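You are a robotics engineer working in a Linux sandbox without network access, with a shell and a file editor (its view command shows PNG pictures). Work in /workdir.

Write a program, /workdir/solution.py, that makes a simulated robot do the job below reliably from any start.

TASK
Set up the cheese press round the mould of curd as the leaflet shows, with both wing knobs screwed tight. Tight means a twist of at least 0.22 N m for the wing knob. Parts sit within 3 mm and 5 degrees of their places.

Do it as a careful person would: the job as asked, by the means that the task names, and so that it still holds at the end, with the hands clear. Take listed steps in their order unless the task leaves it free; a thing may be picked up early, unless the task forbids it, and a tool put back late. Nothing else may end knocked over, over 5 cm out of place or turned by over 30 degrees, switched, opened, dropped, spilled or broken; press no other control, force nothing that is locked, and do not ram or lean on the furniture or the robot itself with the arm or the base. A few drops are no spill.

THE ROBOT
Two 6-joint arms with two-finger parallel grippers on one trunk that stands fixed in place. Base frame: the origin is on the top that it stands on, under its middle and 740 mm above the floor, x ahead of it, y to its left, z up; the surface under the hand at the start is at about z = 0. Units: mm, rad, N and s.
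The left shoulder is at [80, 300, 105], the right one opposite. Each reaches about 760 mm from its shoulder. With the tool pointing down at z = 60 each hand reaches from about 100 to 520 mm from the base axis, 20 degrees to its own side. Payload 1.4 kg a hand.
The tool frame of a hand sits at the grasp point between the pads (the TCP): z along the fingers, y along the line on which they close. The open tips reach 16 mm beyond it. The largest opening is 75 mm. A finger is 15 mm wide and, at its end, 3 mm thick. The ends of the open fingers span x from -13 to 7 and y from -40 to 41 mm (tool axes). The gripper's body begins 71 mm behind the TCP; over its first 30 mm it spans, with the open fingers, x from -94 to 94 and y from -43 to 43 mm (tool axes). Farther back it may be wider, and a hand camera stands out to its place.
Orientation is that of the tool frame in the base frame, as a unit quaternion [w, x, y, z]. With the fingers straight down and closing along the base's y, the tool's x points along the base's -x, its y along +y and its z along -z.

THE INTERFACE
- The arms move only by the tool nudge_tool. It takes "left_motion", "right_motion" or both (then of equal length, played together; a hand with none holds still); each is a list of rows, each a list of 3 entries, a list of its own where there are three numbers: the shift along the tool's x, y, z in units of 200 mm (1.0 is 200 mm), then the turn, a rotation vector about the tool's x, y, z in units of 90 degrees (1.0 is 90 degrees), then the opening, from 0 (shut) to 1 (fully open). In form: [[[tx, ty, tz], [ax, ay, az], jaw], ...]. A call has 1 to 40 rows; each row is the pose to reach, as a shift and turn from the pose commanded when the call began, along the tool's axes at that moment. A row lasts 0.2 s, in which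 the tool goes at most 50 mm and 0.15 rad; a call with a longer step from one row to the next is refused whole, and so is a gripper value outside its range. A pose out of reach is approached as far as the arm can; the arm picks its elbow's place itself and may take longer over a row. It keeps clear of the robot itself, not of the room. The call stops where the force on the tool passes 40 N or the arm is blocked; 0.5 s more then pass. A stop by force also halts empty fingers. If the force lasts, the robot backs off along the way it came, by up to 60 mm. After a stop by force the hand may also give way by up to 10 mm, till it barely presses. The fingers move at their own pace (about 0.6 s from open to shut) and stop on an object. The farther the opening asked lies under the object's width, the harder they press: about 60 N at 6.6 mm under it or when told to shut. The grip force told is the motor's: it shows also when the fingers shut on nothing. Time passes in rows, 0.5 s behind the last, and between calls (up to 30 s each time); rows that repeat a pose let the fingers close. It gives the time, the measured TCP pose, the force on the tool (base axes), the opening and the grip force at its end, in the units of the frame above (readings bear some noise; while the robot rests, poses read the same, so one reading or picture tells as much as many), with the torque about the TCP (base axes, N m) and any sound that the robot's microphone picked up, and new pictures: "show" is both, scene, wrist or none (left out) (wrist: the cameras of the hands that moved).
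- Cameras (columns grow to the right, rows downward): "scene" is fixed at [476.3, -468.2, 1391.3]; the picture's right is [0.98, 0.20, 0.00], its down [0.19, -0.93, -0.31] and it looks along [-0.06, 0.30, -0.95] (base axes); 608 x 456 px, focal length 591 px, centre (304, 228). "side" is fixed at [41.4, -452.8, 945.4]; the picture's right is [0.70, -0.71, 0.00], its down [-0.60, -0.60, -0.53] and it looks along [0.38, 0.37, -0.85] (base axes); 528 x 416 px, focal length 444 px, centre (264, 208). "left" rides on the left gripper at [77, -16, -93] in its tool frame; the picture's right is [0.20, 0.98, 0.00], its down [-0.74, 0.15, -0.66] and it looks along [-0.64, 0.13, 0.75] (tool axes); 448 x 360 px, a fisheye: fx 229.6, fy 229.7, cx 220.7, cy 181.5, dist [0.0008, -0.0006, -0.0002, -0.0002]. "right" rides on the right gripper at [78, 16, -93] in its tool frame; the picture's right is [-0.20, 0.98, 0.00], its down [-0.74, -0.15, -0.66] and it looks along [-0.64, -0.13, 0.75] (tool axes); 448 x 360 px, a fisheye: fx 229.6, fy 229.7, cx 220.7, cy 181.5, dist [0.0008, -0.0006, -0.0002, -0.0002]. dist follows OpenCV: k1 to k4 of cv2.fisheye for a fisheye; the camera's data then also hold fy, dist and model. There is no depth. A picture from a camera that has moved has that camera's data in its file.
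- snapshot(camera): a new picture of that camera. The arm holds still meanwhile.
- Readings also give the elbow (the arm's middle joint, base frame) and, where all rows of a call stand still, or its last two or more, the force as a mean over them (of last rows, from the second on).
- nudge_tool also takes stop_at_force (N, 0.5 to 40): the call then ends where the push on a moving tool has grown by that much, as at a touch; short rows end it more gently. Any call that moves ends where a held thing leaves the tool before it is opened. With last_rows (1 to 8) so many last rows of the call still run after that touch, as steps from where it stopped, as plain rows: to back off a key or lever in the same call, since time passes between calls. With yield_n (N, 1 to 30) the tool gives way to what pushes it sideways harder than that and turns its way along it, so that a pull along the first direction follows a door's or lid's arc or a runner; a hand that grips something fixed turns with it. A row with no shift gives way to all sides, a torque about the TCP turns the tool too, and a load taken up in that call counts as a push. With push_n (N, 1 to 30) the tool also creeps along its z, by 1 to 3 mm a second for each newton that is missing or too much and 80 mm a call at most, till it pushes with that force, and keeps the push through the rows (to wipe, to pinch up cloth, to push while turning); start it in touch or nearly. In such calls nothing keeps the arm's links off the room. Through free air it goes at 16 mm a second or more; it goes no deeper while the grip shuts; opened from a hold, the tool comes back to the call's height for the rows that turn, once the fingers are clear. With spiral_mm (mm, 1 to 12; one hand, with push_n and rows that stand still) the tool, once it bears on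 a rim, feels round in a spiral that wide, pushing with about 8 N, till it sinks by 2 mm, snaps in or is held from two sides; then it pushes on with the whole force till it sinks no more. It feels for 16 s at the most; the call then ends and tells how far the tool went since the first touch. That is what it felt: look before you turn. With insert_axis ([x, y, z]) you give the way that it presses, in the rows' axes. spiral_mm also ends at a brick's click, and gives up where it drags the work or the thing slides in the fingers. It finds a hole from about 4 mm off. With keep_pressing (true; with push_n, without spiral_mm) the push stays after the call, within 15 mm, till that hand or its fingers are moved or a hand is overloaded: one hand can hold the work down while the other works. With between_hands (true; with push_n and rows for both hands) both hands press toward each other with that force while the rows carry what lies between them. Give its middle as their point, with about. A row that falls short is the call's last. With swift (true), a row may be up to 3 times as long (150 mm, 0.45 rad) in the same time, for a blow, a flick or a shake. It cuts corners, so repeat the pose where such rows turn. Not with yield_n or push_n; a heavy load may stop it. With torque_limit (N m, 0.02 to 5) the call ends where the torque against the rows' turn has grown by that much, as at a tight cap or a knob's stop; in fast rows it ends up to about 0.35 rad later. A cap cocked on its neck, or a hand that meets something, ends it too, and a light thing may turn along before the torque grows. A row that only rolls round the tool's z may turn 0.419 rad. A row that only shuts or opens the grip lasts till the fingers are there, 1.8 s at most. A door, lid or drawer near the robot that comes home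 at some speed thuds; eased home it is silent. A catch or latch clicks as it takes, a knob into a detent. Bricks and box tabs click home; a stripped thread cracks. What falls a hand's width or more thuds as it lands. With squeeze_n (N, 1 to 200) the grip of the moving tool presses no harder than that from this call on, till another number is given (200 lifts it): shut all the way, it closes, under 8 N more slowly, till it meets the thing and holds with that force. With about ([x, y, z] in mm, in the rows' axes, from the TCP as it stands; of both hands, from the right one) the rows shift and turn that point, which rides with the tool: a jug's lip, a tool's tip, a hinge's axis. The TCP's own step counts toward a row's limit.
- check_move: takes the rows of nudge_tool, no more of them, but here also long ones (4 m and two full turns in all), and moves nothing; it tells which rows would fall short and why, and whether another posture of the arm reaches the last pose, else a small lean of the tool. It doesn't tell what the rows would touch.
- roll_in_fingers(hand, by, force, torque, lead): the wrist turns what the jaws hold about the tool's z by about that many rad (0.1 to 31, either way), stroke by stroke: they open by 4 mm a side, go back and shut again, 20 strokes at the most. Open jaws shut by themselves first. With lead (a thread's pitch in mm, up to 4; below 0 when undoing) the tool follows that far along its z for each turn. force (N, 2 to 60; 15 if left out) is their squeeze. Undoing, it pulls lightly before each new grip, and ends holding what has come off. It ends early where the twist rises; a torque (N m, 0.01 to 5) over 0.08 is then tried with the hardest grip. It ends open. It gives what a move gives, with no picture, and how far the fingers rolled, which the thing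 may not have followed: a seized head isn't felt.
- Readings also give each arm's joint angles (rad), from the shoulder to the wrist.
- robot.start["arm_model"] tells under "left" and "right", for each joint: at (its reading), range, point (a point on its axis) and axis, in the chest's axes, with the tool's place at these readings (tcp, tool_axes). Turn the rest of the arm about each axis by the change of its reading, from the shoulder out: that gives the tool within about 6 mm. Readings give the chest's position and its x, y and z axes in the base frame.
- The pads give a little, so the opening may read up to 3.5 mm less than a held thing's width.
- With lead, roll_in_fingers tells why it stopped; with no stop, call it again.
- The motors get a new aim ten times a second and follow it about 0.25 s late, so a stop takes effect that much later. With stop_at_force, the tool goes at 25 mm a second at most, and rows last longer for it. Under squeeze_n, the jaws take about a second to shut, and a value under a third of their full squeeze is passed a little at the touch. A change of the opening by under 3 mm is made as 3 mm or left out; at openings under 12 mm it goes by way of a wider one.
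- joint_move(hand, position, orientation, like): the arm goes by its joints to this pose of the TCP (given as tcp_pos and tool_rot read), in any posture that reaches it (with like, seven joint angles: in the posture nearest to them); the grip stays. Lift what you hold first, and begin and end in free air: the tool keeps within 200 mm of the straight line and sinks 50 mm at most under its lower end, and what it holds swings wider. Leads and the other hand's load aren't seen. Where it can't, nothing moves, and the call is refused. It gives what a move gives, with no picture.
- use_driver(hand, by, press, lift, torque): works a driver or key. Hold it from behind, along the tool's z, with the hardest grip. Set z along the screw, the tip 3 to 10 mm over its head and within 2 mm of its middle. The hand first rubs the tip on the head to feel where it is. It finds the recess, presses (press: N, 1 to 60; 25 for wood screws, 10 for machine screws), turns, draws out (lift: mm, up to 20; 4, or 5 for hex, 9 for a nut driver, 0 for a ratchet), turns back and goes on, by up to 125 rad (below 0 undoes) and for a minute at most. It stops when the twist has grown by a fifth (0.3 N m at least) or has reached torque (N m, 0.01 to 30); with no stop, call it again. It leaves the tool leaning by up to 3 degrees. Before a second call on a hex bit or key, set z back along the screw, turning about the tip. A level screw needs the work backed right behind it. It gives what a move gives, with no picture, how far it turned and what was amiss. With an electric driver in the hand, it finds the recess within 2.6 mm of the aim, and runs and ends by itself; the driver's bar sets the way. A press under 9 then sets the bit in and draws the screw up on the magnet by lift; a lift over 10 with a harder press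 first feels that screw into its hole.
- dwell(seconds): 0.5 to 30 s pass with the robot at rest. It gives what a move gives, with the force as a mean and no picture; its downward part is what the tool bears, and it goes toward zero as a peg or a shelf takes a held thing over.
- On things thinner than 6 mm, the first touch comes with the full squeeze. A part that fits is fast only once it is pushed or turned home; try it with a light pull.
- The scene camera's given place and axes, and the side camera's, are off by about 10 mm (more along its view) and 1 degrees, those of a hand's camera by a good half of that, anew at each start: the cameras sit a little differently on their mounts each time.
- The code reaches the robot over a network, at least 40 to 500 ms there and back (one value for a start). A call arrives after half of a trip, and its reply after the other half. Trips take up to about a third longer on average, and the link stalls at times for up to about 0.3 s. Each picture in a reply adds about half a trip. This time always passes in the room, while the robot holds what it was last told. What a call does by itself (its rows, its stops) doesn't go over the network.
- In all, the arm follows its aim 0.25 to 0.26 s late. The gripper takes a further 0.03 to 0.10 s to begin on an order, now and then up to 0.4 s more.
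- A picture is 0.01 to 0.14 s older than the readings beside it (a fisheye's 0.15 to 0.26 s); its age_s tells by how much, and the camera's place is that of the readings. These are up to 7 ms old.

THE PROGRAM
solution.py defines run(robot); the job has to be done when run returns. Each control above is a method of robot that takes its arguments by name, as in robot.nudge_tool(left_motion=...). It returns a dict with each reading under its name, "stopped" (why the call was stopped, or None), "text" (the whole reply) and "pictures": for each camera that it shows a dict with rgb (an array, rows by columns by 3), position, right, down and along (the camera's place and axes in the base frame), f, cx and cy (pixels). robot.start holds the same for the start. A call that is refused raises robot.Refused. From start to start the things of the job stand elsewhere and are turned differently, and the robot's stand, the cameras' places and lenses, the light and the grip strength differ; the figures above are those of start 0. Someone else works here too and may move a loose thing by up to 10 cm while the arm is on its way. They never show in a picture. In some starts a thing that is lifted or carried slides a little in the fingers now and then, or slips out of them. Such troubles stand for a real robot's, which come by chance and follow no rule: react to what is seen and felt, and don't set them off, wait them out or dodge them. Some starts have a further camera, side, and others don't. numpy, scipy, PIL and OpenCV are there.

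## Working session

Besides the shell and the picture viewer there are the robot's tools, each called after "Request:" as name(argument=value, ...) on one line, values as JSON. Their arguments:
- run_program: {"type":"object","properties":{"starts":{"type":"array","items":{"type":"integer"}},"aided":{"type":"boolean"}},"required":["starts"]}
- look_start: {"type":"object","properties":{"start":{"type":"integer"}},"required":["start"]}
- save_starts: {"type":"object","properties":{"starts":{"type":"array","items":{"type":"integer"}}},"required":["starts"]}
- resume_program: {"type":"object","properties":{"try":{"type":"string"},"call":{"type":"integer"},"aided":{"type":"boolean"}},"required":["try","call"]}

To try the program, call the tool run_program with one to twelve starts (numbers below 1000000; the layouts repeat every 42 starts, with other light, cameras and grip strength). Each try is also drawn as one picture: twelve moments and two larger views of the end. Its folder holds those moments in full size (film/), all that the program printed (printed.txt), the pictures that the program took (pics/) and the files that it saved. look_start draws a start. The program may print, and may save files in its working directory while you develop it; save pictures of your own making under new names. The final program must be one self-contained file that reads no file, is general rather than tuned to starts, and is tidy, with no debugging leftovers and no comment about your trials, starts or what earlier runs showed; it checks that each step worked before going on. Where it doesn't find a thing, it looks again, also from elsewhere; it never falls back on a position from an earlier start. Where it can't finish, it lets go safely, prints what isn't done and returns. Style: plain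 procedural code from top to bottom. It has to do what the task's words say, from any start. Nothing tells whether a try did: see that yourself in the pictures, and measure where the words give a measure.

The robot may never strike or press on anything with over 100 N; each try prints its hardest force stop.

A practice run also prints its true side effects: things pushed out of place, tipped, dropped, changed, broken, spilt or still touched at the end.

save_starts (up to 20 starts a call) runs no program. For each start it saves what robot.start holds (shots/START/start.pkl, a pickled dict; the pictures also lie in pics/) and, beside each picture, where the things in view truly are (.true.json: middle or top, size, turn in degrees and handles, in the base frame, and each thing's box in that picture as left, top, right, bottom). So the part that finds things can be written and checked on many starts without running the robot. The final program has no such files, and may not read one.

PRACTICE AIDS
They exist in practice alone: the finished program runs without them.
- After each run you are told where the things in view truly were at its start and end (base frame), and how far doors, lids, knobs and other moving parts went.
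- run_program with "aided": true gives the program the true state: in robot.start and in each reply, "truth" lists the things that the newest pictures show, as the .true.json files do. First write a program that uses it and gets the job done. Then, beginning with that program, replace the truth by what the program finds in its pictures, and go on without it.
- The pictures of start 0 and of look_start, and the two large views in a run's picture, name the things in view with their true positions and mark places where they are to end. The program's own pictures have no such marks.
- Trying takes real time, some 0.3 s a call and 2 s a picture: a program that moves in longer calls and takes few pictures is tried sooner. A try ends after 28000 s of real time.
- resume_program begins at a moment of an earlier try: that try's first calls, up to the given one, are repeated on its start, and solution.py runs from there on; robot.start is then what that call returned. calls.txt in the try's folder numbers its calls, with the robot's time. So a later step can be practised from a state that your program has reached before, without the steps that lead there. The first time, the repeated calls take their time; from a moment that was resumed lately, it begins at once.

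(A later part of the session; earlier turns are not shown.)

```bash
cd /workdir && cat src/d_vision.py src/e_hand.py
```

```text
# ---------------------------------------------------------------- what is where: frames and their uncertainty

frames = {}
belief = Record(cov=np.zeros((0, 0)))


def new_block(sigmas):
    """Makes room in the filter for further unknowns and returns their indices."""
    n, k = len(belief.cov), len(sigmas)
    cov = np.zeros((n + k, n + k))
    cov[:n, :n], cov[n:, n:] = belief.cov, np.diag(np.square(sigmas))
    belief.cov = cov
    return np.arange(n, n + k)


def reset_block(block, cov):
    belief.cov[block, :], belief.cov[:, block] = 0, 0
    belief.cov[np.ix_(block, block)] = cov


def spread(T, sideways, height, lean, yaw):
    """Covariance, in the axes of the pose T, of errors along and about the room's axes."""
    R = np.kron(np.eye(2), T[:3, :3])
    return R.T @ np.diag(np.square([sideways, sideways, height, lean, lean, yaw]) + 1e-12) @ R


def world(name):
    return np.eye(4) if name is None else world(frames[name].parent) @ frames[name].T


def put(name, T, sigmas, parent=None, kind=None):
    """Declares a frame to be at the pose T in the room, fixed to a parent, with these errors (see spread)."""
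    if name not in frames:
        frames[name] = Record(kind=kind, block=new_block(np.zeros(6)), arm=None, seen=0.0)
    frame = frames[name]
    frame.parent, frame.T = parent, inv(world(parent)) @ T
    reset_block(frame.block, spread(T, *sigmas))


def loosen(name, *sigmas):
    block = frames[name].block
    belief.cov[np.ix_(block, block)] += spread(world(name), *sigmas)


def chain(name):
    return [] if name is None else [name] + chain(frames[name].parent)


def nudge_frames(step):
    for name, frame in frames.items():
        if frame.arm is not None:
            frame.arm.errors = frame.arm.errors + step[frame.block]
            locate_hand(name)
        elif len(frame.block) and step[frame.block].any():
            frame.T = frame.T @ pose(rot(step[frame.block[3:]]), step[frame.block[:3]])


def remember():
    return belief.cov.copy(), {name: (f.T, f.arm and f.arm.errors) for name, f in frames.items()}


def restore(memory):
    belief.cov = memory[0].copy()
    for name, (T, errors) in memory[1].items():
        frames[name].T = T
        if errors is not None:
            frames[name].arm.errors = errors


# ---------------------------------------------------------------- pictures and model edges

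def make_view(camera, picture):
    """A picture with its colour gradients: one channel of brightness, two of hue."""
    rgb = cv2.GaussianBlur(picture["rgb"].astype(np.float32), (0, 0), 0.7)
    level = rgb.mean(2, keepdims=True) + 20
    grey = cv2.GaussianBlur(level, (0, 0), 4.0)[..., None]
    hue = cv2.GaussianBlur((rgb + 20) / level, (0, 0), 2.0)
    gradients = []
    for dx, dy in ((1, 0), (0, 1)):
        g = cv2.Scharr(rgb, cv2.CV_32F, dx, dy, scale=1 / 32) / grey
        light = g.mean(2, keepdims=True)
        tint = g - light * hue
        gradients.append(np.dstack([light, 1.3 * (tint[..., 0] - tint[..., 2]), 2.0 * tint[..., 1]]))
    gx, gy = gradients
    tensor = np.dstack([(gx * gx).sum(2), (gx * gy).sum(2), (gy * gy).sum(2)])
    return Record(camera=camera, rgb=rgb, tensor=tensor, maps=None, fisheye=picture.get("model") == "fisheye",
                  f=picture["f"], centre=np.array([picture["cx"], picture["cy"]]) - 0.5, size=np.array(rgb.shape[1::-1]))


def project(view, points):
    """Pixels of points given in the camera's axes."""
    if view.fisheye:
        off = np.maximum(np.hypot(points[..., 0], points[..., 1]), 1e-9)
        return view.centre + points[..., :2] * (view.f * np.arctan2(off, points[..., 2]) / off)[..., None]
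    return view.centre + points[..., :2] * (view.f / np.maximum(points[..., 2], 1e-3))[..., None]


def in_picture(view, pixels, border=3):
    inside = ((pixels > border) & (pixels < view.size - 1 - border)).all(-1)
    return inside & (norm(pixels - view.centre) < 236 - border) if view.fisheye else inside


def hidden(eye, points, skip=(), hands=SIDE):
    """Which points of the room are hidden from the eye by the things and the arms."""
    covered = np.zeros(len(points), bool)
    ray, length = unit(points - eye), norm(points - eye)
    for name, frame in frames.items():
        if frame.kind is None or name in skip:
            continue
        shape, back = MODELS[frame.kind], inv(world(name))
        centre = apply(inv(back), shape.middle) - eye
        near = np.flatnonzero(~covered & (norm(centre - ray * np.clip(ray @ centre, 0, length)[:, None]) < shape.radius))
        for solid in shape.solids if len(near) else ():
            covered[near] |= length_inside(solid, apply(back, eye), apply(back, points[near])) > 0.6
    return covered | hidden_by_links(eye, ray, length, hands)


def model_edges(kind, eye, focal, spacing):
    """Edge points, directions and weights of a model seen from an eye in its own axes, about `spacing` pixels apart."""
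    shape = MODELS[kind]
    per_sample = EDGE_STEP * focal / max(norm(shape.middle - eye) - 0.4 * shape.radius, 40)
    edges = shape.edges[::max(1, int(round(spacing / per_sample)))]
    centre, direction, radius = edges[:, :3], edges[:, 3:6], edges[:, 6:7]
    to_eye = eye - centre
    to_eye -= direction * (to_eye * direction).sum(1, keepdims=True)
    sine = np.minimum(np.abs(radius) / np.maximum(norm(to_eye), 1e-6)[:, None], 1)
    points = centre + radius * np.sqrt(1 - sine ** 2) * np.cross(direction, unit(to_eye)) + np.abs(radius) * sine * unit(to_eye)
    return points, direction, edges[:, 7]


def outline(view, name, spacing=2.5):
    """The edge points of a thing that the view should show."""
    T, camera = world(name), world(view.camera)
    points, directions, weights = model_edges(frames[name].kind, apply(inv(T), camera[:3, 3]), view.f, spacing)
    local = apply(inv(camera) @ T, points)
    keep = in_picture(view, project(view, local))
    keep[keep] = ~hidden(camera[:3, 3], apply(T, points[keep]))
    return Record(view=view, name=name, points=points[keep], directions=directions[keep], weights=weights[keep])


def linearise(edges):
    """Pixels and normals of an outline, and how its pixels move with each unknown of the filter."""
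    view, T = edges.view, world(edges.name)
    back = inv(world(view.camera))
    points = apply(T, edges.points)
    local = apply(back, points)
    pixels = project(view, local)
    slope = np.stack([(project(view, local + 0.01 * axis) - pixels) / 0.01 for axis in back[:3, :3].T], -1)
    tangent = np.einsum("nij,nj->ni", slope, edges.directions @ T[:3, :3].T)
    normals = unit(tangent)[:, ::-1] * [1, -1]
    jacobian = np.zeros((len(points), 2, len(belief.cov)))
    carriers, viewers = chain(edges.name), chain(view.camera)
    for name in set(carriers) ^ set(viewers):
        frame, F = frames[name], world(name)
        if len(frame.block):
            along = slope @ F[:3, :3]
            twist = np.concatenate([along, np.cross(apply(inv(F), points)[:, None], along)], -1)
            jacobian[:, :, frame.block] = (1 if name in carriers else -1) * (twist if frame.arm is None else twist @ frame.arm.gain)
    facing = np.minimum(1, 1.5 * norm(tangent) / norm(slope.reshape(-1, 6)) * np.sqrt(2))
    return pixels, normals, jacobian, edges.weights * facing


def edge_strength(tensor, nx, ny):
    """Contrast across the normal (nx, ny), lessened where the picture's edge runs another way."""
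    across = np.maximum(tensor[..., 0] * nx * nx + 2 * tensor[..., 1] * nx * ny + tensor[..., 2] * ny * ny, 0)
    return np.sqrt(across) * (across / (tensor[..., 0] + tensor[..., 2] + 1e-5)) ** 2


def trust(strength):
    return strength ** 2 / (strength ** 2 + 0.06 ** 2)


def nearest_edges(view, pixels, normals, reach):
    """For each pixel the offset along its normal to the likeliest edge of the picture, and the trust in that edge."""
    offsets = np.arange(-np.ceil(2.5 * reach) - 1, np.ceil(2.5 * reach) + 1.1, 0.5)
    at = (pixels[:, None] + offsets[:, None] * normals[:, None]).astype(np.float32)
    s = edge_strength(cv2.remap(view.tensor, at[..., 0], at[..., 1], cv2.INTER_CUBIC), normals[:, :1], normals[:, 1:])
    before, mid, after = s[:, :-4], s[:, 2:-2], s[:, 4:]
    peak = (mid >= s[:, 1:-3]) & (mid > s[:, 3:-1])
    where = offsets[2:-2] + np.clip(0.5 * (before - after) / np.minimum(before - 2 * mid + after, -1e-9), -0.5, 0.5)
    best = (peak * trust(mid) * mid ** 0.5 * np.exp(-0.5 * (where / reach) ** 2)).argmax(1)
    rows = np.arange(len(pixels))
    return where[rows, best], (peak * trust(mid))[rows, best]


def agreement(edges):
    """The share of an outline that lies on edges of the picture."""
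    if len(edges.points) < 6:
        return 0.0
    pixels, normals, _, weights = linearise(edges)
    offset, found = nearest_edges(edges.view, pixels, normals, 1.0)
    return float(weights @ (found * np.exp(-0.5 * (offset / 0.9) ** 2)) / weights.sum())


def refine(outlines, start=None, reaches=(2.5, 2.0, 1.5, 1.0, 0.8, 0.8)):
    """One iterated Kalman update, which pulls the outlines onto the edges of their pictures."""
    outlines = [edges for edges in outlines if len(edges.points) >= 6]
    if not outlines:
        return
    n = len(belief.cov)
    total = np.zeros(n) if start is None else start.copy()
    nudge_frames(total)
    for reach in reaches:
        information, pull = np.zeros((n, n)), np.zeros(n)
        for edges in outlines:
            pixels, normals, jacobian, weights = linearise(edges)
            offset, found = nearest_edges(edges.view, pixels, normals, reach)
            used = np.flatnonzero(jacobian.any((0, 1)))
            rows = np.einsum("ni,nij->nj", normals, jacobian[:, :, used])
            weights = weights * found / (1 + (offset / reach) ** 2) ** 2
            weights *= 1 / (0.6 ** 2 * (1 + weights.sum() / 60))
            information[np.ix_(used, used)] += (rows.T * weights) @ rows
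            pull[used] += (rows.T * weights) @ (offset + rows @ total[used])
        cov = np.linalg.solve(np.eye(n) + belief.cov @ information, belief.cov)
        step = cov @ pull - total
        nudge_frames(step)
        total += step
    belief.cov = (cov + cov.T) / 2


def edge_maps(view):
    """Trust in an edge near each pixel, for eight directions, less what any place thereabouts would score."""
    if view.maps is None:
        maps = []
        for a in np.arange(8) * np.pi / 8:
            m = cv2.GaussianBlur(cv2.dilate(trust(edge_strength(view.tensor, np.cos(a), np.sin(a))).astype(np.float32), np.ones((2, 2))), (0, 0), 1.0)
            maps.append(m - 0.7 * cv2.blur(m, (25, 25)))
        view.maps = np.pad(np.array(maps), ((0, 0), (1, 1), (1, 1)))
    return view.maps


def map_scores(view, pixels, normals, weights):
    """Mean edge score of outlines given as pixels of shape (..., n, 2)."""
    maps = edge_maps(view)
    direction = np.round(np.arctan2(normals[..., 1], normals[..., 0]) * 8 / np.pi).astype(int) % 8
    x, y = (np.clip(pixels[..., k] + 2, 0, view.size[k] + 1).astype(int) for k in (0, 1))
    return maps[direction, y, x] @ weights / weights.sum()


def first_guesses(outlines, count=4):
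    """Steps of the filter that bring the outlines of one view near its edges, from a search along the main uncertainties."""
    view = outlines[0].view
    pixels, normals, jacobian, weights = (np.concatenate(part) for part in zip(*map(linearise, outlines)))
    used = np.flatnonzero(jacobian.any((0, 1)))
    if not len(used):
        return [None]
    pick = np.unique(np.linspace(0, len(pixels) - 1, 160).astype(int))
    pixels, normals, jacobian, weights = pixels[pick], normals[pick], jacobian[pick][:, :, used], weights[pick]
    values, vectors = np.linalg.eigh(belief.cov[np.ix_(used, used)])
    root = vectors * np.sqrt(np.maximum(values, 0))
    across = np.einsum("ni,nij->nj", normals, jacobian) @ root
    sizes, modes = np.linalg.svd(across / np.sqrt(len(pixels)), full_matrices=False)[1:]
    if sizes[0] < 0.8:
        return [None]
    sizes, modes = sizes[:6], modes[:6][sizes[:6] > 0.3]
    sizes = sizes[:len(modes)]
    motion = np.moveaxis(jacobian @ (root @ modes.T), -1, 0).reshape(len(modes), -1).astype(np.float32)

    def rate(z):
        moved = pixels.astype(np.float32) + (z.astype(np.float32) @ motion).reshape(len(z), -1, 2)
        return map_scores(view, moved, normals, weights) - 0.004 * (z ** 2).sum(1)

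    step = 1.3
    while np.prod(2 * np.floor(3 * sizes[:3] / step) + 1) > 30000:
        step *= 1.1
    axes = [np.arange(-int(3 * s / step), int(3 * s / step) + 1) * step / s if k < 3 else [0.0] for k, s in enumerate(sizes)]
    grid = np.stack(np.meshgrid(*axes, indexing="ij"), -1).reshape(-1, len(sizes))
    scores = np.concatenate([rate(part) for part in np.array_split(grid, len(grid) // 3000 + 1)])
    found, random = [], np.random.default_rng(0)
    for _ in range(3 * count):
        z = grid[scores.argmax()]
        scores[norm((grid - z) * sizes) < 2.2 * step] = -9
        for scale in (2.0, 1.5, 1.0, 0.7, 0.5):
            trials = z + np.vstack([0 * z, random.normal(size=(100, len(z))) * np.minimum(scale / sizes, 0.5 * scale)])
            rates = rate(trials)
            z = trials[rates.argmax()]
        found.append((rates.max(), z))
    found.sort(key=lambda item: -item[0])
    gain = belief.cov[:, used] @ (vectors / np.sqrt(np.maximum(values, 1e-14)) * (values > 1e-14)) @ modes.T
    kept = []
    for score, z in found:
        if score > 0.7 * found[0][0] - 0.02 and all(norm((z - other) * sizes) > 1.5 for other in kept):
            kept.append(z)
    return [gain @ z for z in kept[:count]]


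def match(view, names, least=0.0):
    """Fits these things to a view and returns how well they agree with it; a fit worse than `least` is undone."""
    before, best = remember(), (least, None)
    outlines = [edges for edges in (outline(view, name) for name in names) if len(edges.points) >= 6]
    if not outlines:
        return 0.0
    for guess in first_guesses(outlines):
        if guess is not None:
            nudge_frames(guess)
            outlines = [outline(view, edges.name) for edges in outlines]
            restore(before)
        refine(outlines, guess)
        score = np.average([agreement(edges) for edges in outlines], weights=[np.sqrt(len(e.points) + 1e-9) for e in outlines])
        if score > best[0]:
            best = score, remember()
        restore(before)
    if best[1] is None:
        return 0.0
    restore(best[1])
    return best[0]


# ---------------------------------------------------------------- the hands in the filter
# An arm's errors are six joint offsets, a shift of its foot, and a small twist of the tool that changes with posture.

CAMERA_MOUNT = {"left": pose(rot([-0.5991, -0.4877, 1.304]), (77.5, -16.0, -93.5)),
                "right": pose(rot([-0.5151, -0.6324, 1.6898]), (77.5, 16.0, -93.5))}
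POSTURE_SIGMAS = np.r_[[2.0] * 3, [0.4 * DEG] * 3]
ARM_SIGMAS = np.r_[[1.6 * DEG] * 6, 6, 6, 5, POSTURE_SIGMAS]
arms = {}


def add_hand(hand, q, gap):
    arms[hand] = Record(q=q, command=q, errors=np.zeros(15), gain=None, bias=np.zeros(6), jaw=gap / 75, held=None, weight=0.0)
    frames[hand] = Record(kind="palm", parent=None, T=None, block=new_block(ARM_SIGMAS), arm=arms[hand])
    locate_hand(hand)
    put(hand + " camera", world(hand) @ CAMERA_MOUNT[hand], (5, 5, 0.5 * DEG, 0.5 * DEG), hand)
    for name in fingers(hand):
        frames[name] = Record(kind="finger_" + name[-1], parent=hand, T=None, block=np.zeros(0, int), arm=None)
    set_gap(hand, gap)


def fingers(hand):
    return [hand + " finger a", hand + " finger b"]


def set_gap(hand, gap):
    arms[hand].gap = gap
    for name, side in zip(fingers(hand), (1, -1)):
        frames[name].T = shift(0, side * (gap / 2 if gap > 0.4 else -1.15), 0)


def posture_twist(hand):
    return pose(rot(arms[hand].errors[12:]), arms[hand].errors[9:12])


def true_pose(hand, q):
    """Where the tool really is at these joint readings."""
    errors = arms[hand].errors
    return shift(*errors[6:9]) @ fk(hand, q + errors[:6]) @ posture_twist(hand)


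def joints_for(hand, T):
    """The joint readings at which the tool really is at T."""
    errors = arms[hand].errors
    return ik(hand, shift(*-errors[6:9]) @ T @ inv(posture_twist(hand))) - errors[:6]


def locate_hand(hand):
    arm = arms[hand]
    frames[hand].T = true_pose(hand, arm.q)
    arm.gain = np.hstack([arm_jacobian(hand, arm.q + arm.errors[:6]), np.eye(6)[:, :3] @ frames[hand].T[:3, :3].T, np.eye(6)])


def hand_moved(hand, q):
    """Takes a new joint reading; what was known of the posture's twist fades with the way gone."""
    arm, block = arms[hand], frames[hand].block[9:]
    way = norm(q - arm.q)
    keep = np.exp(-way / 1.2 - 0.02 * min(way / (2 * DEG), 1))
    belief.cov[block, :] *= keep
    belief.cov[:, block] *= keep
    belief.cov[block, block] += (1 - keep ** 2) * POSTURE_SIGMAS ** 2
    arm.q, arm.errors = q, arm.errors * np.r_[np.ones(9), np.full(6, keep)]
    locate_hand(hand)


# ---------------------------------------------------------------- the arms as balls, and how far they are from things

def finger_balls():
    balls = []
    for z in (14.6, 11, 7, 2, -4, -11, -19, -28, -38, -50):
        front, back, inner, outer = (np.interp(-z, -FINGER[:, 0], FINGER[:, k]) for k in range(1, 5))
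        r = (outer - inner) / 2
        balls += [(x, inner + r, z, r) for x in np.linspace(front - r, back + r, int((front - back - 2 * r) / max(3.5, 1.2 * r)) + 2)]
    return np.array(balls)


FINGER_BALLS = finger_balls()
BODY_BALLS = np.array([(x, y, -73, 15) for x in np.linspace(-85, -7, 6) for y in np.linspace(-34, 34, 5)]
                      + [(-44, 0, z, 34) for z in (-108, -135)] + [(-78, y, -95, 22) for y in (-10, 10)])
CAMERA_BALLS = np.array([(84, -18, -104, 22)] + [(-10 + 80 * t, -16 * t, -120 + 12 * t, 10) for t in np.linspace(0, 1, 8)])
LINK_BALLS = [(0, t, 45) for t in (0.1, 0.4, 0.7)] + [(1, 0, 55)] + [(1, t, 48) for t in (0.2, 0.4, 0.6, 0.8)] + [(2, 0, 48), (2, 0.5, 48), (2, 1, 44)]
FIXTURES = model(tube(52, 0, 80), tube(40, 80, 220, x=-25), box((770, 1200), (-2000, 2000), (0, 2000)),
                 *[box((22, 98), (y - 102, y + 102), (0, 14)) for y in (-300, 300)]).solids


def hand_balls(hand, gap):
    """Rows of centre and radius in the tool frame."""
    opened = FINGER_BALLS + [0, gap / 2, 0, 0]
    return np.vstack([opened, opened * [1, -1, 1, 1], BODY_BALLS, CAMERA_BALLS * [1, SIDE[hand], 1, 1]])


def link_balls(hand, q):
    errors = arms[hand].errors
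    joints = arm_points(hand, q + errors[:6])
    centres = np.stack([joints[k] + t * (joints[k + 1] - joints[k]) for k, t, _ in LINK_BALLS], -2) + errors[6:9]
    return centres, np.array([r for _, _, r in LINK_BALLS], float)


def thing_balls(kind, T):
    edges = MODELS[kind].edges
    edges = edges[::max(3, len(edges) // 120)]
    return np.column_stack([apply(T, edges[:, :3]), np.abs(edges[:, 6]) * (np.abs(edges[:, 6]) < 5)])


def carried_balls(hand, gap=None):
    held = arms[hand].held
    balls = hand_balls(hand, arms[hand].gap if gap is None else gap)
    return balls if held is None else np.vstack([balls, thing_balls(frames[held].kind, frames[held].T)])


def hidden_by_links(eye, ray, length, hands):
    covered = np.zeros(len(ray), bool)
    for hand in set(hands) & set(arms):
        centres, radii = link_balls(hand, arms[hand].q)
        centres, radii = np.vstack([centres, apply(world(hand), CAMERA_BALLS[:, :3] * [1, SIDE[hand], 1])]) - eye, np.r_[radii, CAMERA_BALLS[:, 3] - 2]
        if norm(centres[len(LINK_BALLS)]) < 40:
            centres, radii = centres[:len(LINK_BALLS) - 3], radii[:len(LINK_BALLS) - 3]
        along = np.clip(ray @ centres.T, 0, length[:, None])
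        covered |= (norm(centres - ray[:, None] * along[..., None]) < radii).any(1)
    return covered


def things():
    """The names of the things that are known and are not in a hand."""
    return [name for name, frame in frames.items() if frame.kind and not set(chain(name)) & set(SIDE)]


def clearance(hand, qs, balls, ignore=(), extra=(), other_arm=True, limit=40.0):
    """For rows of joint readings: the least distance of the arm, and of these balls in its tool frame, from everything."""
    T = true_pose(hand, qs)
    links, link_radii = link_balls(hand, qs)
    points = np.concatenate([balls[:, :3] @ np.swapaxes(T[:, :3, :3], 1, 2) + T[:, None, :3, 3], links[:, 3:]], 1).astype(np.float32)
    radii = np.r_[balls[:, 3], link_radii[3:]]
    least = np.minimum((points[..., 2] - radii).min(1), limit)
    rows, points, radii = np.repeat(np.arange(len(qs)), len(radii)), points.reshape(-1, 3), np.tile(radii, len(qs))
    obstacles = [([solid], solid.corners, np.eye(4)) for solid in FIXTURES]
    for kind, where in [(frames[name].kind, world(name)) for name in things() if name not in ignore] + list(extra):
        obstacles.append((MODELS[kind].solids, MODELS[kind].corners, where))
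    x, y, z = points.T.copy()
    z -= radii
    for solids, corners, where in obstacles:
        low, high = apply(where, corners).min(0) - limit, apply(where, corners).max(0) + limit
        near = np.flatnonzero(z < high[2])
        near = near[(x[near] + radii[near] > low[0]) & (x[near] - radii[near] < high[0])]
        near = near[(y[near] + radii[near] > low[1]) & (y[near] - radii[near] < high[1])]
        if len(near):
            local = apply(inv(where), points[near])
            np.minimum.at(least, rows[near], np.min([solid_distance(solid, local) for solid in solids], 0) - radii[near])
    mine, my_radii = coarse_balls(hand, T, links, link_radii)
    least = np.minimum(least, (norm(mine[:, len(link_radii) - 1:, None] - links[:, None, :3]) - my_radii[len(link_radii) - 1:, None] - 45).min((1, 2)) + 15)
    if other_arm:
        other = OTHER[hand]
        theirs, their_radii = coarse_balls(other, world(other), *link_balls(other, arms[other].q))
        least = np.minimum(least, (norm(mine[:, :, None] - theirs) - my_radii[:, None] - their_radii).min((1, 2)) - 10)
    return least


def coarse_balls(hand, T, links, link_radii):
    balls = np.array([(-44, 0, -120, 45), (-44, 0, -65, 78), (-8, 0, -12, 48), (84, -18 * SIDE[hand], -104, 25), (35, -8 * SIDE[hand], -112, 25)], float)
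    if arms[hand].held:
        shape, where = MODELS[frames[arms[hand].held].kind], frames[arms[hand].held].T
        balls = np.vstack([balls, [(*apply(where, shape.middle + [x, 0, 0]), min(shape.radius, 60)) for x in np.array([-0.7, 0, 0.7]) * shape.radius * (shape.radius > 100)]])
    centres = balls[:, :3] @ np.swapaxes(T[..., :3, :3], -1, -2) + T[..., None, :3, 3]
    return np.concatenate([links, centres], -2), np.r_[link_radii, balls[:, 3]]
```

```bash
cd /workdir && cat src/f_motion.py src/g_rest.py src/h_look.py
```

```text
# ---------------------------------------------------------------- moving the arms
# The joints are soft and have friction, so each command leads its aim by the friction in the way that the joint is to
# go, by the give under the load and the wanted push, and by a learnt remainder.

STIFFNESS = np.array([80.0, 80, 80, 10, 10, 10]) * 1000
FRICTION = np.array([0.42, 0.9, 0.9, 0.9, 0.75, 0.9]) * DEG
link = Record(robot=None, reply=None)


class Setback(Exception):
    """A step did not work and may be tried again."""


def read_joints(reply, hand):
    w, x, y, z = reply[hand + "_tool_rot"]
    return ik(hand, pose(Rotation.from_quat([x, y, z, w]).as_matrix(), reply[hand + "_tcp_pos"]))


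def take_readings(reply):
    link.reply = reply
    for hand in SIDE:
        hand_moved(hand, read_joints(reply, hand))
        set_gap(hand, reply[hand + "_finger_gap"])


def give(hand, q, force, point, torque=(0, 0, 0)):
    """How far the joints' commands must lead for this force and torque (room's axes, N and N mm) at a point of the tool."""
    R = true_pose(hand, q)[:3, :3]
    force = R.T @ force
    return arm_jacobian(hand, q + arms[hand].errors[:6]).T @ np.r_[force, np.cross(point, force) + R.T @ torque] / STIFFNESS


def load_give(hand, q):
    arm = arms[hand]
    if arm.held is None:
        return 0.0
    return give(hand, q, arm.weight * UP, apply(frames[arm.held].T, MODELS[frames[arm.held].kind].middle))


def send(hand, commands, jaws, **options):
    """Plays joint commands as rows; ends with a setback if the robot stops them."""
    arm, rows, last = arms[hand], [], arms[hand].command
    for command, jaw in zip(commands, np.broadcast_to(jaws, len(commands))):
        command = np.clip(command, JOINT_LOW + [0, 0, FOREARM_BEND + 0.1, 0, 0, 0] + 0.01, JOINT_HIGH - 0.01)
        step = inv(fk(hand, last)) @ fk(hand, command)
        n = int(max(norm(step[:3, 3]) / 45, norm(rotvec(step[:3, :3])) / 0.135)) + 1
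        rows += [(last + (command - last) * (k + 1) / n, float(jaw)) for k in range(n)]
        last = command
    for first in range(0, len(rows), 40):
        part, back = rows[first:first + 40], inv(fk(hand, arm.command))
        steps = [back @ fk(hand, command) for command, _ in part]
        motion = [[(step[:3, 3] / 200).tolist(), (rotvec(step[:3, :3]) / (np.pi / 2)).tolist(), jaw] for step, (_, jaw) in zip(steps, part)]
        take_readings(link.robot.nudge_tool(**{hand + "_motion": motion}, **options))
        arm.command, arm.jaw = part[-1]
        if link.reply["stopped"]:
            arm.command = arm.q
            raise Setback(link.reply["stopped"])


def drive(hand, qs, leads=0.0, jaws=None, learn=True, **options):
    """Takes the joints through these readings, one a row; `leads` are further leads of the commands, for a push."""
    arm, commands, lean = arms[hand], [], np.zeros(6)
    for before, q in zip([arm.q, *qs], qs):
        lean = np.clip(lean + (q - before) / (0.2 * DEG), -1, 1)
        commands.append(q + arm.bias + FRICTION * lean + load_give(hand, q))
    send(hand, np.array(commands) + leads, arm.jaw if jaws is None else jaws, **options)
    if learn:
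        arm.bias = np.clip(arm.bias + 0.45 * np.clip(qs[-1] - arm.q, -1.5 * DEG, 1.5 * DEG) * (np.abs(lean) > 0.9), -4 * DEG, 4 * DEG)


def eased(length, step):
    """Fractions of a way, one a row, that start and end gently."""
    places, at = [], 0.0
    while at < length - 0.05 * step or not places:
        at += min(step, 0.45 * step + 0.8 * at, 0.2 * step + 0.45 * (length - at))
        places.append(min(at / max(length, 1e-6), 1))
    return np.array(places[:-1] + [1.0])


def way_length(A, B):
    return max(norm(A[:3, 3] - B[:3, 3]), 280 * norm(rotvec(A[:3, :3].T @ B[:3, :3])))


def straight(hand, A, B, step):
    qs = joints_for(hand, np.array([blend(A, B, t) for t in eased(way_length(A, B), step)]))
    if joint_room(qs).min() < -0.02:
        raise Setback(f"the {hand} arm can't reach that far")
    return qs


def glide(hand, T, step=12.0, **options):
    """Moves the tool in a straight line, `step` mm a row."""
    drive(hand, straight(hand, world(hand), T, step), **options)


def settle(hand, T, within, points=np.zeros((1, 3)), tries=3):
    """Corrects the tool till these points of it are as near to their places as asked, and returns how near they are."""
    for attempt in range(tries + 1):
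        off = norm((apply(world(hand), points) - apply(T, points)) * [1, 1, 0.4]).max()
        if off < within or attempt == tries:
            return off
        q = straight(hand, T, T, 1)[-1]
        drive(hand, [(arms[hand].q + q) / 2, q])


def set_jaws(hand, opening, **options):
    send(hand, [arms[hand].command] * 2, opening / 75, **options)


# ---------------------------------------------------------------- paths through free air
# Paths run in stances: the tool's bearing, distance and height from the arm's foot, and its swing, lean and tilt.

STANCE_SCALE = np.array([400, 1, 1, 170, 200, 200])


def stance_of(hand, T):
    p, y = T[:3, 3] - arm_foot(hand), T[:3, 1]
    swing, lean = np.arctan2(-y[0], y[1]), np.arcsin(y[2])
    z = (rz(swing) @ rx(lean)).T @ T[:3, 2]
    return np.array([heading(p), np.hypot(p[0], p[1]), p[2], wrap(swing - heading(p)), lean, np.arctan2(z[0], -z[2])])


def stance_poses(hand, stances):
    bearing, distance, height, swing, lean, tilt = np.asarray(stances, float).T
    T = np.tile(np.eye(4), (len(bearing), 1, 1))
    T[:, :3, :3] = Rotation.from_euler("ZXY", np.column_stack([bearing + swing, lean, -tilt])).as_matrix() @ DOWN
    T[:, :3, 3] = arm_foot(hand) + np.column_stack([distance * np.cos(bearing), distance * np.sin(bearing), height])
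    return T


def plan_path(hand, goal, balls, margin):
    """A roadmap search for stances from here to the goal that keep a margin from everything, or None."""
    ends = np.array([stance_of(hand, world(hand)), stance_of(hand, goal)])
    end_room = clearance(hand, joints_for(hand, stance_poses(hand, ends)), balls)
    floor = min(ends[:, 2].min() - 5, 130)

    def spare(stances):
        qs = joints_for(hand, stance_poses(hand, stances))
        away = norm((stances[:, None] - ends) * STANCE_SCALE)
        good = (joint_room(qs) > np.minimum(0.05, 0.001 * away.min(1) - 0.03)) & (stances[:, 2] > floor)
        room = np.full(len(qs), -99.0)
        if good.any():
            room[good] = clearance(hand, qs[good], balls)
        return room - np.minimum(margin, (end_room - 2 + 0.15 * away).min(1)), room

    def between(a, b):
        return a + (b - a) * np.linspace(0, 1, int(norm((b - a) * STANCE_SCALE) / 14) + 2)[:, None]

    random, nodes, checked = np.random.default_rng(1), ends, {}
    level = 0.15 if arms[hand].held in ("mould", "dish") else 1.0
    for size in (0, 60, 250, 700):
        t = np.clip(random.uniform(-0.6, 1.6, (size, 1)), 0, 1)
        scatter = random.normal(size=(size, 6)) * [0.25, 90, 110, 0.5, 0.15 * level, 0.45 * level] * random.uniform(0.2, 1.3, (size, 1))
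        scatter[:, 2] = np.abs(scatter[:, 2])
        fresh = ends[0] + t * (ends[1] - ends[0]) + scatter
        nodes = np.vstack([nodes, fresh[spare(fresh)[0] > 0]]) if size else nodes
        cost = norm((nodes[:, None] - nodes) * STANCE_SCALE) + 25
        for pair, leg in checked.items():
            if leg is None:
                cost[pair] = cost[pair[::-1]] = 0
        for _ in range(90):
            before, route = dijkstra(cost, indices=1, return_predecessors=True)[1], [0]
            while route[-1] > 1 or len(route) == 1:
                route.append(int(before[route[-1]]))
            if route[-1] < 0:
                break
            for pair in zip(route, route[1:]):
                if pair not in checked:
                    stances = between(nodes[pair[0]], nodes[pair[1]])
                    left, room = spare(stances)
                    checked[pair] = np.column_stack([stances, room]) if left.min() > 0 else None
                if checked[pair] is None:
                    cost[pair] = cost[pair[::-1]] = 0
                    break
            else:
                return np.vstack([checked[pair] for pair in zip(route, route[1:])])
    return None


def travel(hand, goal, opening=None):
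    """Takes the tool to a pose round whatever is in the way, the slower the nearer it passes."""
    arm = arms[hand]
    balls = carried_balls(hand) if opening is None else np.vstack([carried_balls(hand), hand_balls(hand, opening)[:2 * len(FINGER_BALLS)]])
    path = plan_path(hand, goal, balls, 24)
    if path is None:
        path = plan_path(hand, goal, balls, 12)
    if path is None:
        raise Setback(f"the {hand} arm finds no free way")
    poses = stance_poses(hand, path[:, :6])
    qs = joints_for(hand, poses)
    steps = np.maximum([way_length(A, B) for A, B in zip(poses, poses[1:])], 260 * np.abs(np.diff(qs, axis=0)).max(1))
    speed = np.clip(1.1 * minimum_filter1d(path[1:, 6], 5), 12, 28 if arm.held else 38)
    rows = np.r_[0, np.cumsum(steps / speed + 1e-6)]
    at = eased(rows[-1], 1.0) * rows[-1]
    qs = np.column_stack([np.interp(np.r_[at, at[-1]], rows, q) for q in qs.T])
    drive(hand, qs, jaws=None if opening is None else opening / 75, learn=False)


# ---------------------------------------------------------------- how the parts may lie

def resting(kind, R):
    """The pose of a part that lies on the top turned so, with its middle over the origin."""
    shape = MODELS[kind]
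    return pose(R, (*-(R @ shape.middle)[:2] * (abs(R[2, 2]) < 0.9), -(shape.corners @ R[2]).min()))


RESTING = {kind: [resting(kind, np.eye(3))] for kind in MODELS}
for lying in ("spring", "pin", "knob"):
    RESTING[lying].append(resting(lying, rx(np.pi / 2)))


# ---------------------------------------------------------------- looking

SEEN = 0.3
ROUND = ("mould", "follower", "block", "spring", "washer", "pin")


def take_view(camera):
    picture = link.robot.snapshot(camera=camera)["pictures"][camera]
    if camera + " camera" not in frames:
        left, _, right = np.linalg.svd(np.array([picture["right"], picture["down"], picture["along"]]).T)
        put(camera + " camera", pose(left @ right, picture["position"]), (12, 20, 1.2 * DEG, 1.2 * DEG))
    view = make_view(camera + " camera", picture)
    view.picture = picture  #D
    return view


def doubt(name):
    """The standard error of a thing's own place."""
    block = frames[name].block
    return np.sqrt(belief.cov[block[:3], block[:3]].max())


def shaken(name, mm):
    """Allows for a thing having shifted by about that much on what it stands on."""
    shape = MODELS[frames[name].kind]
    upright = abs(world(name)[2, 2]) > 0.9
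    loosen(name, mm, 0.1 * mm, 0.0, 0.0 if frames[name].kind in ROUND and upright else min(mm / shape.radius, 0.2))


def slid(name, mm):
    """Allows for a held thing having slid and swivelled between the pads."""
    frame = frames[name]
    swivel = min(mm * 1.2 * DEG, 8 * DEG)
    back = inv(frame.T)
    turn = np.vstack([np.cross(back[:3, 3], back[:3, :3].T).T, back[:3, :3]])
    ways = np.hstack([np.vstack([back[:3, :3], np.zeros((3, 3))]) * [mm, 0.2 * mm, mm], turn * [0.4 * swivel, swivel, 0.4 * swivel]])
    if frame.kind in ROUND:
        ways[5] = 0
    belief.cov[np.ix_(frame.block, frame.block)] += ways @ ways.T


def shown(view, name):
    """Whether enough of a thing is in the view to judge it."""
    shape = MODELS[frames[name].kind]
    size = shape.radius * view.f / norm(apply(world(name), shape.middle) - world(view.camera)[:3, 3])
    return size > 5 and len(outline(view, name).points) > max(12, 1.0 * min(size, 60))


def look(camera, *wanted):
    """Takes a picture and corrects the filter by it. Returns how well each thing that should show agrees with it."""
    view = take_view(camera)
    eye = world(view.camera)[:3, 3]
    for name in things():
        shaken(name, 0.1)
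    if camera in SIDE and arms[camera].gap > 30 and not arms[camera].held and doubt(view.camera) > 0.35:
        match(view, fingers(camera), SEEN)
    held = [arm.held for arm in arms.values() if arm.held]
    if camera in SIDE and arms[camera].held:
        match(view, [arms[camera].held], SEEN)
    around = sorted(things(), key=lambda name: norm(apply(world(name), MODELS[frames[name].kind].middle) - eye) - 2 * MODELS[frames[name].kind].radius)
    around = [name for name in around if name != "leaflet" and shown(view, name)]
    around = [name for k, name in enumerate(around) if k < 9 or name in wanted]
    known = [name for name in around if doubt(name) < 1.6] or around
    before = remember()
    match(view, known)
    if min([agreement(outline(view, name)) for name in known], default=1) < SEEN:
        known = [name for name in known if agreement(outline(view, name)) >= SEEN]
        restore(before)
        match(view, known)
    for name in around:
        if name not in known or doubt(name) > 1:
            match(view, [name], SEEN + 0.05)
    for hand in SIDE:
        if hand != camera and norm(world(hand)[:3, 3] - eye) < 420:
            match(view, fingers(hand) + [name for name in held if name == arms[hand].held], SEEN)
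    found = {name: agreement(outline(view, name)) for name in around + [name for name in held if shown(view, name)]}
    trace_view(view, found, wanted)  #D
    return found


PARKED = {hand: stance_poses(hand, [(65 * DEG * side, 230, 240, 0, 0, 20 * DEG)])[0] for hand, side in SIDE.items()}


def park(hand):
    if way_length(world(hand), PARKED[hand]) > 40:
        travel(hand, PARKED[hand])


def room_beside(hand, qs, other_poses):
    """The clearance of these joint readings, with the other tool where it is and at each of the given poses."""
    other, balls = arms[OTHER[hand]], carried_balls(hand, 75)
    room, now = clearance(hand, qs, balls, limit=60), other.q
    for T in other_poses:
        other.q = joints_for(OTHER[hand], T)
        locate_hand(OTHER[hand])
        room = np.minimum(room, clearance(hand, qs, balls[:1], things(), limit=60))
    other.q = now
    locate_hand(OTHER[hand])
    return room


def viewpoints(hand, points, distance, steepness, across=None, other_poses=()):
    """Tool poses from which the hand's camera sees the points, the best first: near to the given distance and
    steepness, and if possible square to the direction `across`."""
    random, n, target = np.random.default_rng(2), 4000, np.mean(points, 0)
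    bearing = heading(target - arm_foot(hand)) + random.uniform(-1.7, 1.7, n)
    steep, far = np.clip(steepness + random.normal(size=n) * 0.3, 0.1, 1.5), distance * np.exp(random.uniform(-0.1, 0.8, n))
    ray = np.column_stack([np.cos(bearing) * np.cos(steep), np.sin(bearing) * np.cos(steep), -np.sin(steep)])
    angles = np.column_stack([bearing + np.pi / 2, np.pi / 2 + steep, random.normal(size=n) * 0.6, -random.uniform(15, 27, n) * DEG])
    R = Rotation.from_euler("ZXZ", angles[:, :3]).as_matrix() @ Rotation.from_euler("x", angles[:, 3:]).as_matrix()
    T = np.tile(np.eye(4), (n, 1, 1))
    T[:, :3, :3], T[:, :3, 3] = R, target - ray * far[:, None]
    T = T @ inv(frames[hand + " camera"].T)
    qs = joints_for(hand, T)
    cost = 2 * np.log(far / distance) + (steep - steepness) ** 2 + 0.15 * angles[:, 2] ** 2
    if across is not None:
        cost += 2.5 * (np.cos(bearing - heading(across))) ** 2
    best = [k for k in np.argsort(cost) if joint_room(qs[k]) > 0.12 and T[k, 2, 3] > 70 and abs(T[k, 2, 1]) < 0.85][:150]
    best = [k for k, room in zip(best, room_beside(hand, qs[best], other_poses) if best else []) if room > 32][:40]
    own = [hand] + fingers(hand)
    for k in best:
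        cost[k] += 4 * hidden(target - ray[k] * far[k], np.array(points), own, [OTHER[hand]]).mean()
    return [T[k] for k in sorted(best, key=lambda k: cost[k])]


def go_and_see(hand, points, distance, steepness, across=None, other_poses=()):
    """Takes the hand to where its camera sees the points; tells whether there is such a place."""
    for T in viewpoints(hand, points, distance, steepness, across, other_poses)[:3]:
        try:
            travel(hand, T, 75)
            return True
        except Setback:
            continue
    return False
```

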